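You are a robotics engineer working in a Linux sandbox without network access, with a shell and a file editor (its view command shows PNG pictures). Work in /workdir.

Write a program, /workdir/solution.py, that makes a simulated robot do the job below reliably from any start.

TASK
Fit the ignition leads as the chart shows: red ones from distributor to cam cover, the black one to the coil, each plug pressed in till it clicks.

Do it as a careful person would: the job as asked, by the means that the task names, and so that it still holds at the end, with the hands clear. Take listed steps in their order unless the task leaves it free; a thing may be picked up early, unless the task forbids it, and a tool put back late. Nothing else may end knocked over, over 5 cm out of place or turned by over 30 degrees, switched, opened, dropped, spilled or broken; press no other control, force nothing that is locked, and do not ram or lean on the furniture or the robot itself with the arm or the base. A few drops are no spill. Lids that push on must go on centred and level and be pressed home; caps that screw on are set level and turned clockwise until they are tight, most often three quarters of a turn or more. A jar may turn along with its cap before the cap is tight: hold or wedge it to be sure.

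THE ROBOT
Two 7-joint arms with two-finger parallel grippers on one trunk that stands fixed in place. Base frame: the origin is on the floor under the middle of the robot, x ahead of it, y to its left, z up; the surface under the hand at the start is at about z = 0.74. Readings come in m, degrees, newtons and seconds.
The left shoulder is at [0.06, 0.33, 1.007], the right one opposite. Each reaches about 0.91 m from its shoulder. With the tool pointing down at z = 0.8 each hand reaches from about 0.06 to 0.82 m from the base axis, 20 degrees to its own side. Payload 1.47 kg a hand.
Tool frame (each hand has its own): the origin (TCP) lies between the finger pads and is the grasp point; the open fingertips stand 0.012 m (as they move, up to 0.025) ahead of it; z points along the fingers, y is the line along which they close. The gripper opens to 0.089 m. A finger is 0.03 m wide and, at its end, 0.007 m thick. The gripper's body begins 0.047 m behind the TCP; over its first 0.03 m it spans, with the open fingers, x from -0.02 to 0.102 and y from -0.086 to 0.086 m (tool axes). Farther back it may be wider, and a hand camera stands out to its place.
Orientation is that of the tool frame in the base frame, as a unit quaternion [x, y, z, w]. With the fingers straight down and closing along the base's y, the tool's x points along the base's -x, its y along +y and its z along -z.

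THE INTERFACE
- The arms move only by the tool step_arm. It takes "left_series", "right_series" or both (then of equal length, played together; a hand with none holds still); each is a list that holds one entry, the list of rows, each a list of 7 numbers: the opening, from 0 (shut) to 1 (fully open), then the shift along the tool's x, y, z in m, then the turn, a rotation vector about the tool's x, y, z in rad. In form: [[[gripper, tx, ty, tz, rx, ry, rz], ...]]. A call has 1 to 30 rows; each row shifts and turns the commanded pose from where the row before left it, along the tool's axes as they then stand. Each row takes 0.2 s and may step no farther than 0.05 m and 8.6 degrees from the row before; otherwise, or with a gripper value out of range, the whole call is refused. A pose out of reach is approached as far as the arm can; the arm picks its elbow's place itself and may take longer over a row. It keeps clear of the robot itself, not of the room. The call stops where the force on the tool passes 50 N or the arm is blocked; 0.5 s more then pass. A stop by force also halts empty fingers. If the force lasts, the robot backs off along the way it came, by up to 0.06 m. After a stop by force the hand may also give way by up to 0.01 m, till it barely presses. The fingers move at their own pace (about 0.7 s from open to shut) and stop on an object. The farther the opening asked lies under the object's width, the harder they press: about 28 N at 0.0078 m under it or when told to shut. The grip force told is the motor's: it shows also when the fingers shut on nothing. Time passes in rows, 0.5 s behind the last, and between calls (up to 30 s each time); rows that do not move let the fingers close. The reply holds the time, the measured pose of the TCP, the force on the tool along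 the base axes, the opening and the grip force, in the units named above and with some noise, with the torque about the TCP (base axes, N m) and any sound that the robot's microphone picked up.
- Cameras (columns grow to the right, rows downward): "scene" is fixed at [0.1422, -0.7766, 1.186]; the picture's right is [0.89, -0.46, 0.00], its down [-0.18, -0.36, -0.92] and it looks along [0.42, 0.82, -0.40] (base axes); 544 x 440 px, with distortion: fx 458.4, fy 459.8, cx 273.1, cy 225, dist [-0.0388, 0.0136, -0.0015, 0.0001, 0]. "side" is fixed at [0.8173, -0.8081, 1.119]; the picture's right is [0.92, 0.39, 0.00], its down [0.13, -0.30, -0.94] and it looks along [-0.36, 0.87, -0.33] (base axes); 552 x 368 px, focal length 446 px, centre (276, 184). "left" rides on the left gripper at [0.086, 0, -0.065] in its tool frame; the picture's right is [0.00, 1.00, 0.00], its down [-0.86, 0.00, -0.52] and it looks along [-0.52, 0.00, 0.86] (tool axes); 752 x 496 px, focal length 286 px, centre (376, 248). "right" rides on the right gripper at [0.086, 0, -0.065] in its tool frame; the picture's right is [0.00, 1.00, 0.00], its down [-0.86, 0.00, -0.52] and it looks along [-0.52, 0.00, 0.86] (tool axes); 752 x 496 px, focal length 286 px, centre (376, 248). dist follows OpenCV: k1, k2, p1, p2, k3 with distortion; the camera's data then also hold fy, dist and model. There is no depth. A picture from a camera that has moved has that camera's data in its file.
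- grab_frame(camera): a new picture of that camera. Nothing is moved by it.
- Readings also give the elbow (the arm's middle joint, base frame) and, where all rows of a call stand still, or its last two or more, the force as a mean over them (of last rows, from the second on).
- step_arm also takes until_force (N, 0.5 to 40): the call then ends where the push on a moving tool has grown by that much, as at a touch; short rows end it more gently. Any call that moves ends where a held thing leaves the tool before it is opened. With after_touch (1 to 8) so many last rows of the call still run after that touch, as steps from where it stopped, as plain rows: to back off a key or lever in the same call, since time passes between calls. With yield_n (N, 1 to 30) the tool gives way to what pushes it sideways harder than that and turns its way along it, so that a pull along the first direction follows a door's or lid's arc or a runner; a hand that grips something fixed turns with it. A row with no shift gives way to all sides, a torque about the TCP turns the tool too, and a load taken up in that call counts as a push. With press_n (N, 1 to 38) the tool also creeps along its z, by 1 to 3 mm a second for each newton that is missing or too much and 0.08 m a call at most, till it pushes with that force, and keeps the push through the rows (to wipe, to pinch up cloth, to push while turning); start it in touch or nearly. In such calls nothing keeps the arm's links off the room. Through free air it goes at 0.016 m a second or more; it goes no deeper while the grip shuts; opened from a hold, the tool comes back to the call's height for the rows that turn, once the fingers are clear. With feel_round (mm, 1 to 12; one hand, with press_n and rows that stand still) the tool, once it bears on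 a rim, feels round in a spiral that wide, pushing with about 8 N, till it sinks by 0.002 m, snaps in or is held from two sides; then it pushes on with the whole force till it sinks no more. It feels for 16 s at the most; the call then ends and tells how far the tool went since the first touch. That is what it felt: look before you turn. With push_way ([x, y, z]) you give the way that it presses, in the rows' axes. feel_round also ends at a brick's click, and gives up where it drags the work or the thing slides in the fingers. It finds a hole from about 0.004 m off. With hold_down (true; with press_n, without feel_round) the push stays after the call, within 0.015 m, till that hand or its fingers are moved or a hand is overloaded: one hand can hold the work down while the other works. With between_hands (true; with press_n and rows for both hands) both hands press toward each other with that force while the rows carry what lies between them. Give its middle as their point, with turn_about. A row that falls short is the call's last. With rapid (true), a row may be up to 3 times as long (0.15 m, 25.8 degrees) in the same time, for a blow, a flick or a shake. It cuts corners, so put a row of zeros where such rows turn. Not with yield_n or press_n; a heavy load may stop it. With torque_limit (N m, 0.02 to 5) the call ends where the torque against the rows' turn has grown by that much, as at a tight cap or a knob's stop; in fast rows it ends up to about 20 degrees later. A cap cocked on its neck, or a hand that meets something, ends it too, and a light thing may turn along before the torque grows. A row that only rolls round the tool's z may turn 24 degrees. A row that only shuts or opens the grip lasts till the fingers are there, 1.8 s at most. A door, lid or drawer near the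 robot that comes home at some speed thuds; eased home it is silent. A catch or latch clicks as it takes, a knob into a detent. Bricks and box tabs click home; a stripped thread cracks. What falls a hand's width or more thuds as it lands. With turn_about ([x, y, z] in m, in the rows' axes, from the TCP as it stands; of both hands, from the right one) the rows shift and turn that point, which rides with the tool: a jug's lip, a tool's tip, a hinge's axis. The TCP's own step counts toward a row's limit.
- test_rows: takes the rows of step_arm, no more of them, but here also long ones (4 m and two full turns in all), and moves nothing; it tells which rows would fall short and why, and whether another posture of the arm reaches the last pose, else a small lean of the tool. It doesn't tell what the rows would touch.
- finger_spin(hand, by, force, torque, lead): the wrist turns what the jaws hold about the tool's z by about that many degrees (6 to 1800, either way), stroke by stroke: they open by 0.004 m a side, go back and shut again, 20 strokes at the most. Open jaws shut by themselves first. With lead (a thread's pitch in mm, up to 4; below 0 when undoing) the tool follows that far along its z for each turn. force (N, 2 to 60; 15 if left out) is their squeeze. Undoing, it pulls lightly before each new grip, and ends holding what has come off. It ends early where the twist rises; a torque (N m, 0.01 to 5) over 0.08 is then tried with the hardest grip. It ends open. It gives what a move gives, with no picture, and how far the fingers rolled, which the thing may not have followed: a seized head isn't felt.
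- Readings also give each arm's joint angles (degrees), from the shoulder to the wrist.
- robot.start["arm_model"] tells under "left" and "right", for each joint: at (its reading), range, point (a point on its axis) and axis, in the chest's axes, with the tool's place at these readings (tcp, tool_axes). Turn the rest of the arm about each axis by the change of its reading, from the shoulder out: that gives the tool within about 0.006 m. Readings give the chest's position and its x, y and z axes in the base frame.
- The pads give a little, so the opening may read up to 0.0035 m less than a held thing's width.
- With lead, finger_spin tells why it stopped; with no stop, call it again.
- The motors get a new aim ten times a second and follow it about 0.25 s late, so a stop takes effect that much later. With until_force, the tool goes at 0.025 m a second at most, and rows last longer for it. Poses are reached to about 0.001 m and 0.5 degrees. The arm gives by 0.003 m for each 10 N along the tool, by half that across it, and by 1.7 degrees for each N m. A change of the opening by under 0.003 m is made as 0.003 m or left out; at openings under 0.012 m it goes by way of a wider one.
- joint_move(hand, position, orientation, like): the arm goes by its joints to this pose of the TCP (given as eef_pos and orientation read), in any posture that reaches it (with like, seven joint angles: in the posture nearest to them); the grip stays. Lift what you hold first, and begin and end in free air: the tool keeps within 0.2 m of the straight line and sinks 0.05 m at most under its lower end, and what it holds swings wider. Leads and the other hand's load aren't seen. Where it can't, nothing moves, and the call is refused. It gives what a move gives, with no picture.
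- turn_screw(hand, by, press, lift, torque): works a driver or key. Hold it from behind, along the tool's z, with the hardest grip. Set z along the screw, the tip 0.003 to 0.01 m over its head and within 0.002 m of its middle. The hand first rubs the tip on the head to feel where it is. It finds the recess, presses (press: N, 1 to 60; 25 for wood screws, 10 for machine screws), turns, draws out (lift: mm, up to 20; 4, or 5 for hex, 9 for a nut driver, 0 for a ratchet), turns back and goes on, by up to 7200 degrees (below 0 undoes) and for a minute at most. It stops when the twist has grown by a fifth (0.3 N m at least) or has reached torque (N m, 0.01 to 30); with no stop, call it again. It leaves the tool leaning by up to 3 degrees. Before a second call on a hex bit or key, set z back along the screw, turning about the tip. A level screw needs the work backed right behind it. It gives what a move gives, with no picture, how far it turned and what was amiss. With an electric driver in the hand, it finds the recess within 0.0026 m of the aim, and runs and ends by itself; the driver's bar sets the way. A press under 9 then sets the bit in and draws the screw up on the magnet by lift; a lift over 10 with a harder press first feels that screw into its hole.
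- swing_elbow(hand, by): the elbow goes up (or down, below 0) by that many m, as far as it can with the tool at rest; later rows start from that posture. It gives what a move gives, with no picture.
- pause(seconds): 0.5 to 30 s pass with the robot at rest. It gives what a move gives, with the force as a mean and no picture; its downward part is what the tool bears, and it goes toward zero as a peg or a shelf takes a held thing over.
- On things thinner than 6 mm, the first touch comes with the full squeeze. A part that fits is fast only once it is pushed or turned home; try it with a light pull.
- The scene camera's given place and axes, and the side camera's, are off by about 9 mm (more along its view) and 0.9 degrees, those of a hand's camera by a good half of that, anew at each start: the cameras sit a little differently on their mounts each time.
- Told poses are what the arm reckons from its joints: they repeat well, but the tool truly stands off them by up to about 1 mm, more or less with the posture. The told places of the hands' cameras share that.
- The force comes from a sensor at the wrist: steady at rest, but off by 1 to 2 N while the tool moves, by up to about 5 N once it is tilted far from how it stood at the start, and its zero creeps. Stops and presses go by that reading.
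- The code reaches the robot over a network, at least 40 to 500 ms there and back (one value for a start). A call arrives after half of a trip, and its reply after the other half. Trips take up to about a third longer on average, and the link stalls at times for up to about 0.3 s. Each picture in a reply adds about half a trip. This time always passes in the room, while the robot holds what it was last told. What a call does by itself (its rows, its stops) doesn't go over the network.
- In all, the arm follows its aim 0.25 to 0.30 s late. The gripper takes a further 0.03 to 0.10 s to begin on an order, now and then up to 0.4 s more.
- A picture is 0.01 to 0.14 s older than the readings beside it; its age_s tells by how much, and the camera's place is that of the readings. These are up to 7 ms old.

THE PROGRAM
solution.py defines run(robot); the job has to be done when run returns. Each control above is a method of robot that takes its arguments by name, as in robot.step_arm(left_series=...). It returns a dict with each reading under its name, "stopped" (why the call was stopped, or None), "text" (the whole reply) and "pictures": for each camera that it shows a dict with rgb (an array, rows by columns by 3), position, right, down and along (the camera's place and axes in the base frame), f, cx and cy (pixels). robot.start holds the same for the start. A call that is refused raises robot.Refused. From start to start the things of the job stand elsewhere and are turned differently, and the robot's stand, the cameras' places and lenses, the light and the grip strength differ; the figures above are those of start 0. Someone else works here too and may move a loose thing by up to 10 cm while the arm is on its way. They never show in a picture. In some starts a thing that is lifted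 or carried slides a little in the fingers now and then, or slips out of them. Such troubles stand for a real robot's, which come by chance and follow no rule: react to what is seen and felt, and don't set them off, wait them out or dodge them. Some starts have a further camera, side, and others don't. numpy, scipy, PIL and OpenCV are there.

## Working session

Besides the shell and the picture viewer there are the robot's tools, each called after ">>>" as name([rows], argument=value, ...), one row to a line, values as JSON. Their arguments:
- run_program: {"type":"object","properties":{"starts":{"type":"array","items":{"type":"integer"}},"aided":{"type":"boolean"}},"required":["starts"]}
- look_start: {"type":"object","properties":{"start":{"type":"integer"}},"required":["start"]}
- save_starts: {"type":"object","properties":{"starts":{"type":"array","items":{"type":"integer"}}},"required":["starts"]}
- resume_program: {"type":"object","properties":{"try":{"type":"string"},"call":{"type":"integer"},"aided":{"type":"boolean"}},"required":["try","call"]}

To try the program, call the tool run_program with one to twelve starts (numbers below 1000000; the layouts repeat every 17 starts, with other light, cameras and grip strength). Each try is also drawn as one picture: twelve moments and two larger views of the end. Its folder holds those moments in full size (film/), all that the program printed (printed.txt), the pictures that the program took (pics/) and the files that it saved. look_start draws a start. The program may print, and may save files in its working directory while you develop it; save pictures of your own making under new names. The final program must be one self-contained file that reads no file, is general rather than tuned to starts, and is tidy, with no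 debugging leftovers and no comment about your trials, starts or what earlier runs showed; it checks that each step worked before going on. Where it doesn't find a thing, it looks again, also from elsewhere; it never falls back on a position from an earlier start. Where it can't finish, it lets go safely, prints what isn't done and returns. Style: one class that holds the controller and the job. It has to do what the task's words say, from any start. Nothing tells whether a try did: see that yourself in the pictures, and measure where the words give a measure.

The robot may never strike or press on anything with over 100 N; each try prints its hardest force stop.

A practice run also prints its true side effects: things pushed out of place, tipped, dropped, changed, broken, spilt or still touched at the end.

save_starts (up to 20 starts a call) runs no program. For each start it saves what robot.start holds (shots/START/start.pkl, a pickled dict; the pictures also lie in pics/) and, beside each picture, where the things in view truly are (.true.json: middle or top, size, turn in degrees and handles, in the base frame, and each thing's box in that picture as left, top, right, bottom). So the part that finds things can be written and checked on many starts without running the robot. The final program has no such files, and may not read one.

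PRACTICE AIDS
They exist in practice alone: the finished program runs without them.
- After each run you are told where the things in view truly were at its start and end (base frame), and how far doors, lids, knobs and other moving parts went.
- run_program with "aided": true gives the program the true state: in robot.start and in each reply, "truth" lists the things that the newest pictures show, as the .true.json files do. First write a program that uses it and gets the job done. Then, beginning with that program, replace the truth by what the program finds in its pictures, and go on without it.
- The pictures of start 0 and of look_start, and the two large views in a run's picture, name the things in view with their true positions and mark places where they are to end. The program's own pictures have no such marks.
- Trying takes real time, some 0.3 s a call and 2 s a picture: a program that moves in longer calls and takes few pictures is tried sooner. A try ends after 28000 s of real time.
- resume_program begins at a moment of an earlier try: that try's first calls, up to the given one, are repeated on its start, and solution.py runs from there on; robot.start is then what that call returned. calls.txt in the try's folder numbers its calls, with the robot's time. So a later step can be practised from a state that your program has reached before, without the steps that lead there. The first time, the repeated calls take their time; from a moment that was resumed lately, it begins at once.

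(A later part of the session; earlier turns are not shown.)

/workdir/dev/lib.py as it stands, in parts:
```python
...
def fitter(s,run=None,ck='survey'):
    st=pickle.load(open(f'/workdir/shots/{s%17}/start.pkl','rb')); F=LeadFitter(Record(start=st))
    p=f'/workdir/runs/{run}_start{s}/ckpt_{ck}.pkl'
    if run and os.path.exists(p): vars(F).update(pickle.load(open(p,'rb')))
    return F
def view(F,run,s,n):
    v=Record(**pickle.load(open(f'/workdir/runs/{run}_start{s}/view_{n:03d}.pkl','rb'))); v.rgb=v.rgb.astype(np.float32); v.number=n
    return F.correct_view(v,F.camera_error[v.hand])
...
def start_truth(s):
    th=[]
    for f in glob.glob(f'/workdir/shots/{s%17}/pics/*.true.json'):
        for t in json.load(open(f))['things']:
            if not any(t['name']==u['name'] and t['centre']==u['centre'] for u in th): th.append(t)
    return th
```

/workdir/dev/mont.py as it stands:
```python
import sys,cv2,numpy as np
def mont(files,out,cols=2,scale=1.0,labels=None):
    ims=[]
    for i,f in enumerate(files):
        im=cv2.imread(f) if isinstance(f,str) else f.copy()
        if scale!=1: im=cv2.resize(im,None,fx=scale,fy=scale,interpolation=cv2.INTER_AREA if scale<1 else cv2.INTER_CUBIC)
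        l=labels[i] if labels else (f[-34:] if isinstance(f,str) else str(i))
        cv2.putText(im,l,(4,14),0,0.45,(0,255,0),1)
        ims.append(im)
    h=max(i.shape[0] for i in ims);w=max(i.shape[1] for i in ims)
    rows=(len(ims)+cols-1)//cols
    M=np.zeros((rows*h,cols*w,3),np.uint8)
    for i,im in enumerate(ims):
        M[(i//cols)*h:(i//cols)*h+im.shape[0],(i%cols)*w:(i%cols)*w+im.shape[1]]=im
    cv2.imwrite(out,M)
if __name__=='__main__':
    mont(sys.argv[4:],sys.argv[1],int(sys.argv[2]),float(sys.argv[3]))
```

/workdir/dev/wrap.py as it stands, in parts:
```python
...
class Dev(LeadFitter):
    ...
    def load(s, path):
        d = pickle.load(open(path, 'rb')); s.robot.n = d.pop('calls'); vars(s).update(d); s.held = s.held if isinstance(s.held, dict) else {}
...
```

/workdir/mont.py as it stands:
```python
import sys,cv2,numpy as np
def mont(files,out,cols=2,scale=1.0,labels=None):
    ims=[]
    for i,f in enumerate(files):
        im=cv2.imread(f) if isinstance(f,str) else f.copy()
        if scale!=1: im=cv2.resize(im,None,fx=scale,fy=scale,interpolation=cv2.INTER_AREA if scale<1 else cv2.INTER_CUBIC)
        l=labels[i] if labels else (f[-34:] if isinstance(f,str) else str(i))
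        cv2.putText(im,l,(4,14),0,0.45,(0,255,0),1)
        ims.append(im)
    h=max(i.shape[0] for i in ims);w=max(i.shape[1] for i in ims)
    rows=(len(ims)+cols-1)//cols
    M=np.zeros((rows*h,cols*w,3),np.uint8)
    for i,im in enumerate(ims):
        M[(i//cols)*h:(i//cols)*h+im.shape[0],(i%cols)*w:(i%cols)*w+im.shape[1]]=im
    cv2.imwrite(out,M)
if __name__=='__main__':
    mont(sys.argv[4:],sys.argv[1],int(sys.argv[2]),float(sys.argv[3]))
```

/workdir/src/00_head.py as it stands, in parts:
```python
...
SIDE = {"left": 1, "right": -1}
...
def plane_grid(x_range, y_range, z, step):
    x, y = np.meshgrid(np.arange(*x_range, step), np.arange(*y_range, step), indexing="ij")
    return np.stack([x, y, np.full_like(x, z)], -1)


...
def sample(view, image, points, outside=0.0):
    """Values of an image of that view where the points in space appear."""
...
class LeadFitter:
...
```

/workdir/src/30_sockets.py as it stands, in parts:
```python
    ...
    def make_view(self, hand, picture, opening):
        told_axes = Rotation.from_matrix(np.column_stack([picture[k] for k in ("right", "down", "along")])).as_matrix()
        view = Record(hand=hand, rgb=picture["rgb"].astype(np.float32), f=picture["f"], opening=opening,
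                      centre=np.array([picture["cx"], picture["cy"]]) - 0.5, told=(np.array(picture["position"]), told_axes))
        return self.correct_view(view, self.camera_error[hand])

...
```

View /workdir/v/a.png

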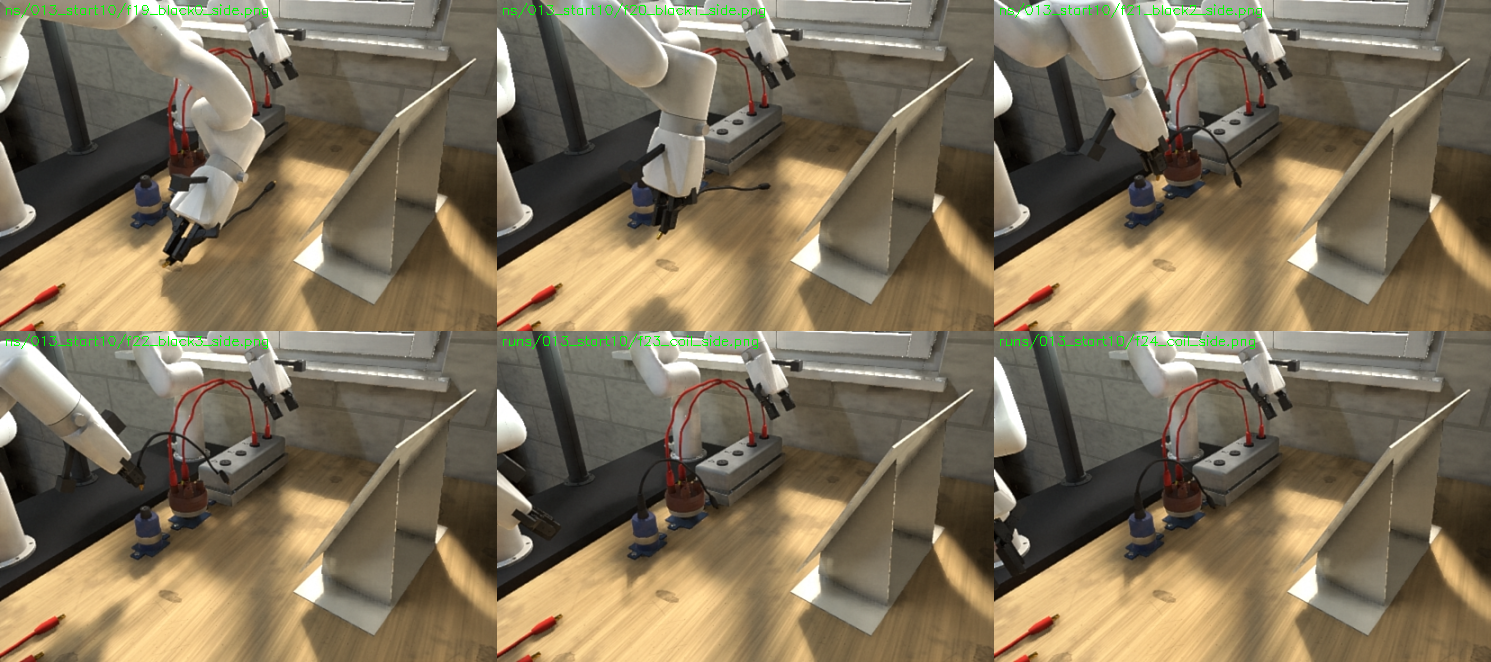

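View /workdir/v/b.png

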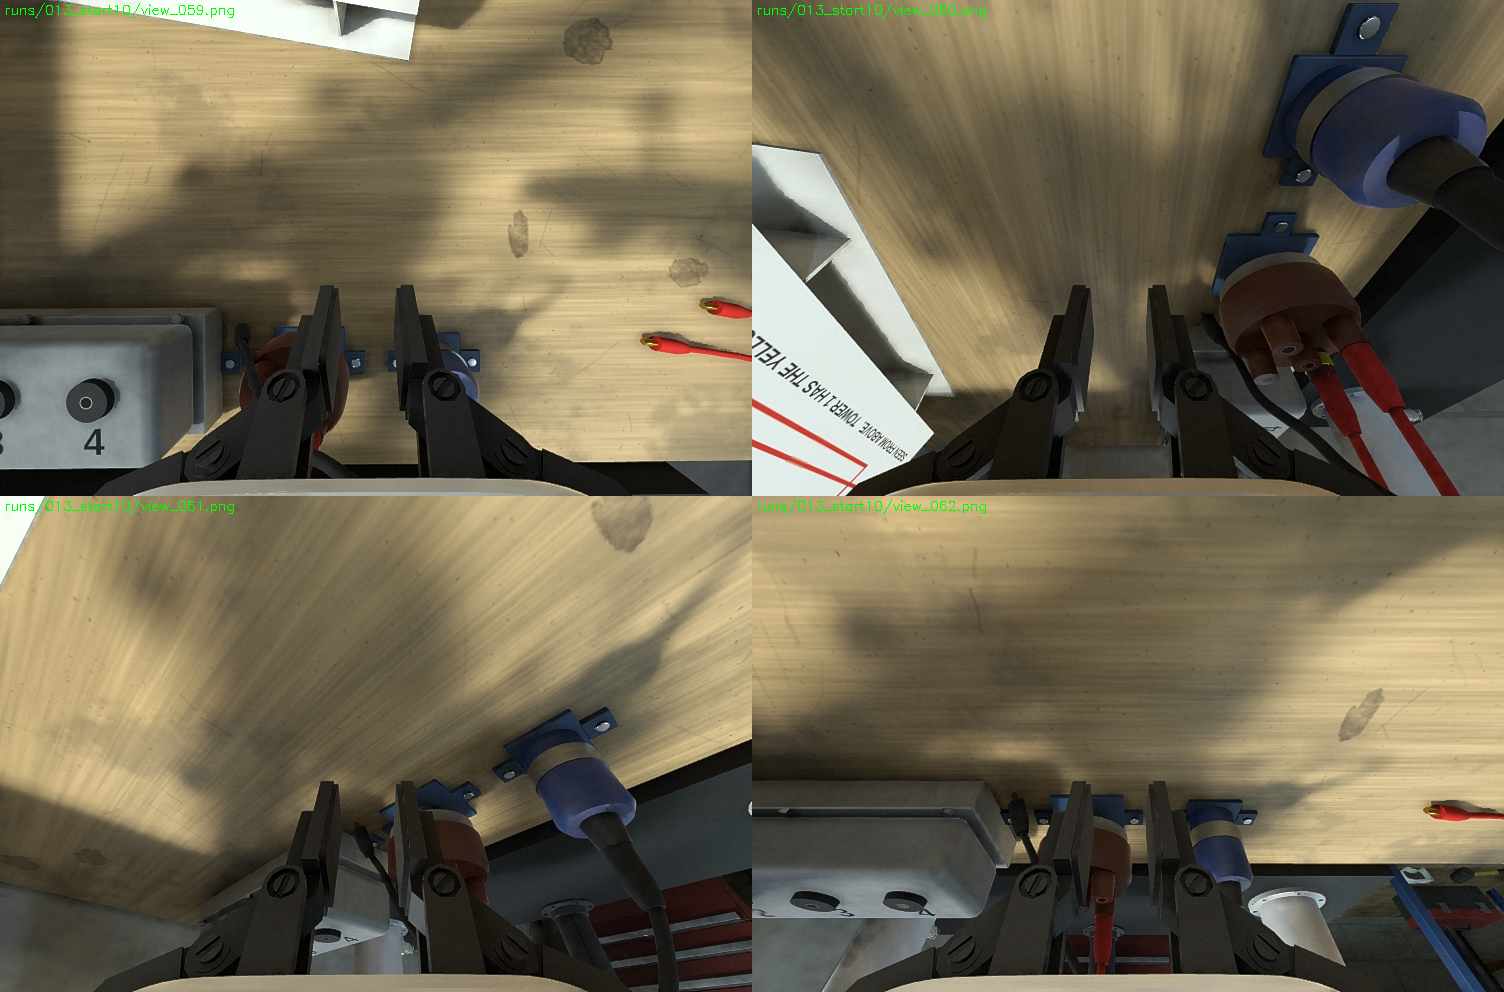

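```bash
cd /workdir && grep -E "pic |ends" runs/011_start5/log.txt | cut -c1-60 | sed -n '10,26p'; python3 mont.py v/a.png 2 1.1 runs/011_start5/view_012.png runs/011_start5/view_014.png runs/011_start5/view_016.png runs/011_start5/view_018.png
```

```text
[21 t=35] pic 10 right 
[23 t=40] pic 11 left 
[26 t=44] pic 12 right 
[26 t=44] ends [('red', [0.568, -0.239], 0.0), ('red', [0.60
[29 t=48] pic 13 right 
[44 t=73] pic 14 right 
[44 t=73] ends [('red', [0.609, -0.383], 0.0), ('red', [0.65
[47 t=79] pic 15 right 
[60 t=101] pic 16 right 
[60 t=101] ends [('black', [0.763, -0.253], 0.3), ('red', [0
[63 t=106] pic 17 right 
[75 t=127] pic 18 right 
[75 t=127] ends []
[79 t=130] pic 19 left 
[82 t=134] pic 20 left 
[96 t=154] pic 21 left 
[100 t=158] pic 22 right 
```

View /workdir/v/a.png

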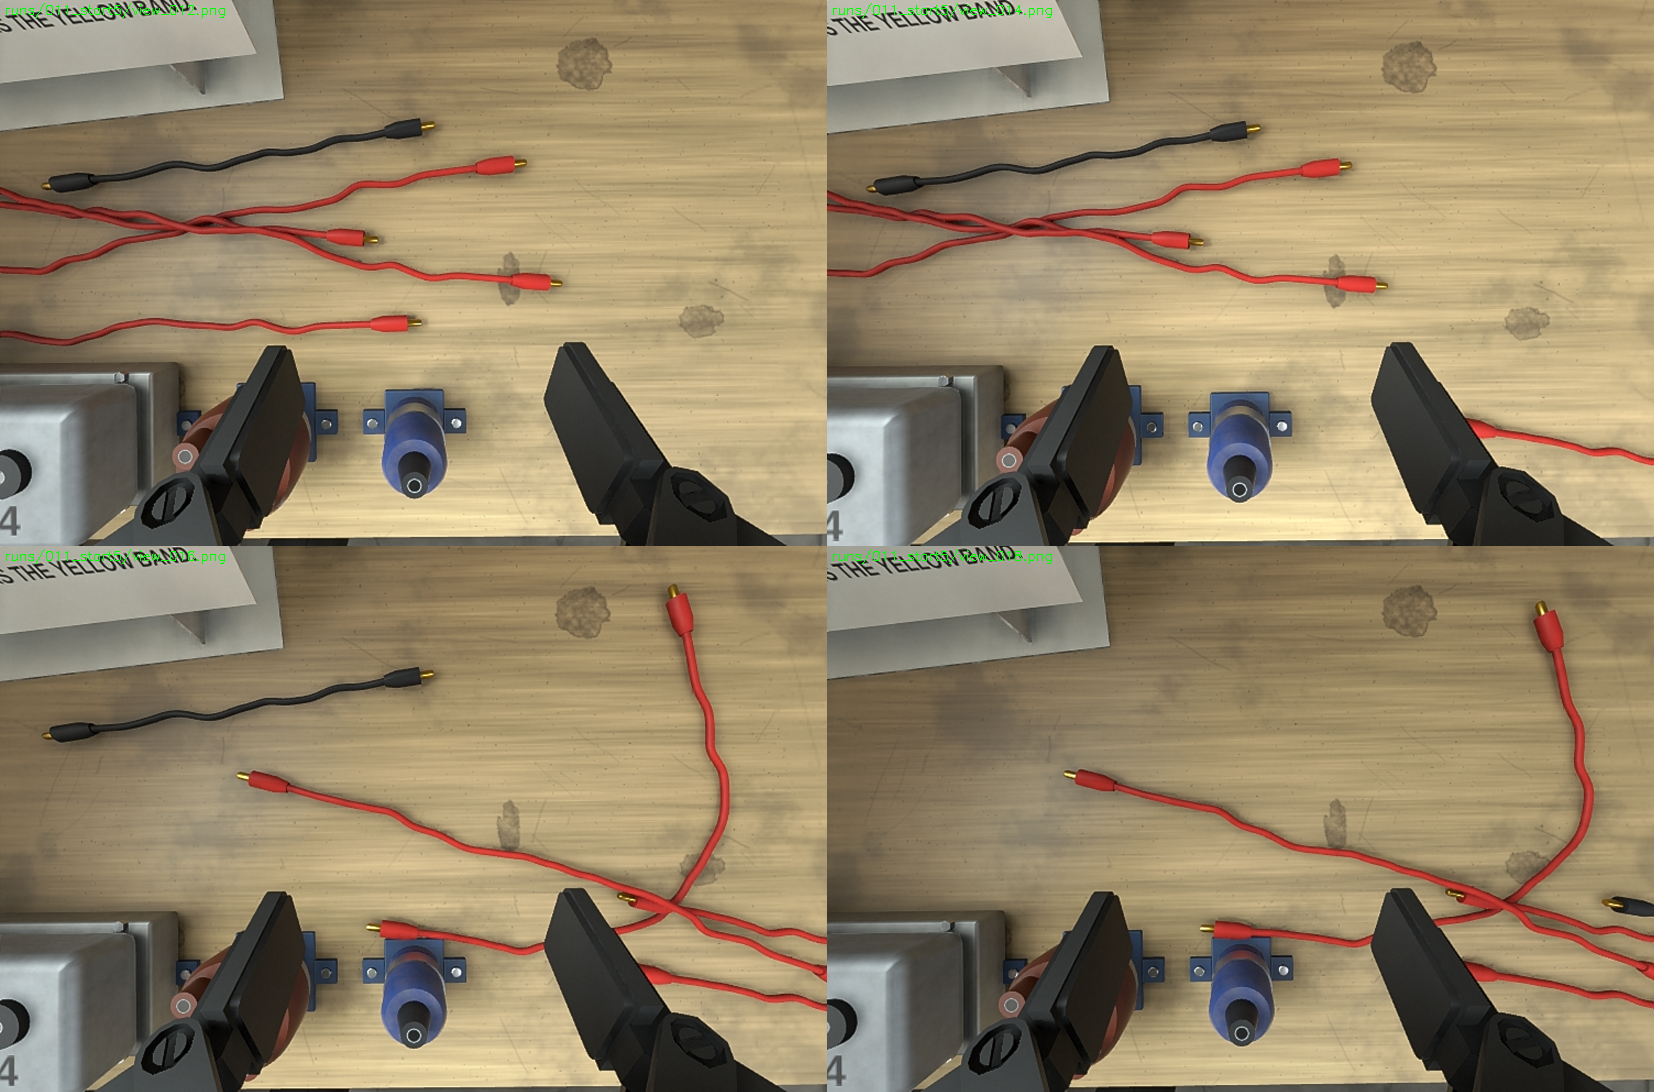

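```bash
cd /workdir && cat > dev/t13.py <<'E'
exec(open('/workdir/dev/lib.py').read())
F=fitter(5,'011'); 
ims=[]
for n in (11,12):
    v=view(F,'011',5,n); g=plane_grid((0.52,0.80),(-0.42,0.46),0.747,0.0005)[::-1,::-1]
    ims.append(np.ascontiguousarray(sample(v,v.rgb,g)[...,::-1].astype(np.uint8)))
cv2.imwrite('/workdir/v/a.png',np.vstack(ims))
ims=[]
for s in range(17):
    st=pickle.load(open(f'/workdir/shots/{s}/start.pkl','rb')); F=LeadFitter(Record(start=st))
    vs=[F.make_view(h,st['pictures'][h],0.089) for h in SIDE]
    th=start_truth(s); 
    g=plane_grid((0.33,0.88),(-0.45,0.5),0.745,0.002)[::-1,::-1]
    p=st['pictures']['side']; ax=np.column_stack([p[k] for k in('right','down','along')])
    a,b=[sample(v,v.rgb,g) for v in vs]
    im=np.where((g[...,1:2]>0.0),a,b)
    ims.append(np.ascontiguousarray(im[...,::-1].astype(np.uint8)))
mont(ims,'/workdir/v/b.png',4,1.0)
E
python3 dev/t13.py
```

```text
(no output)
```

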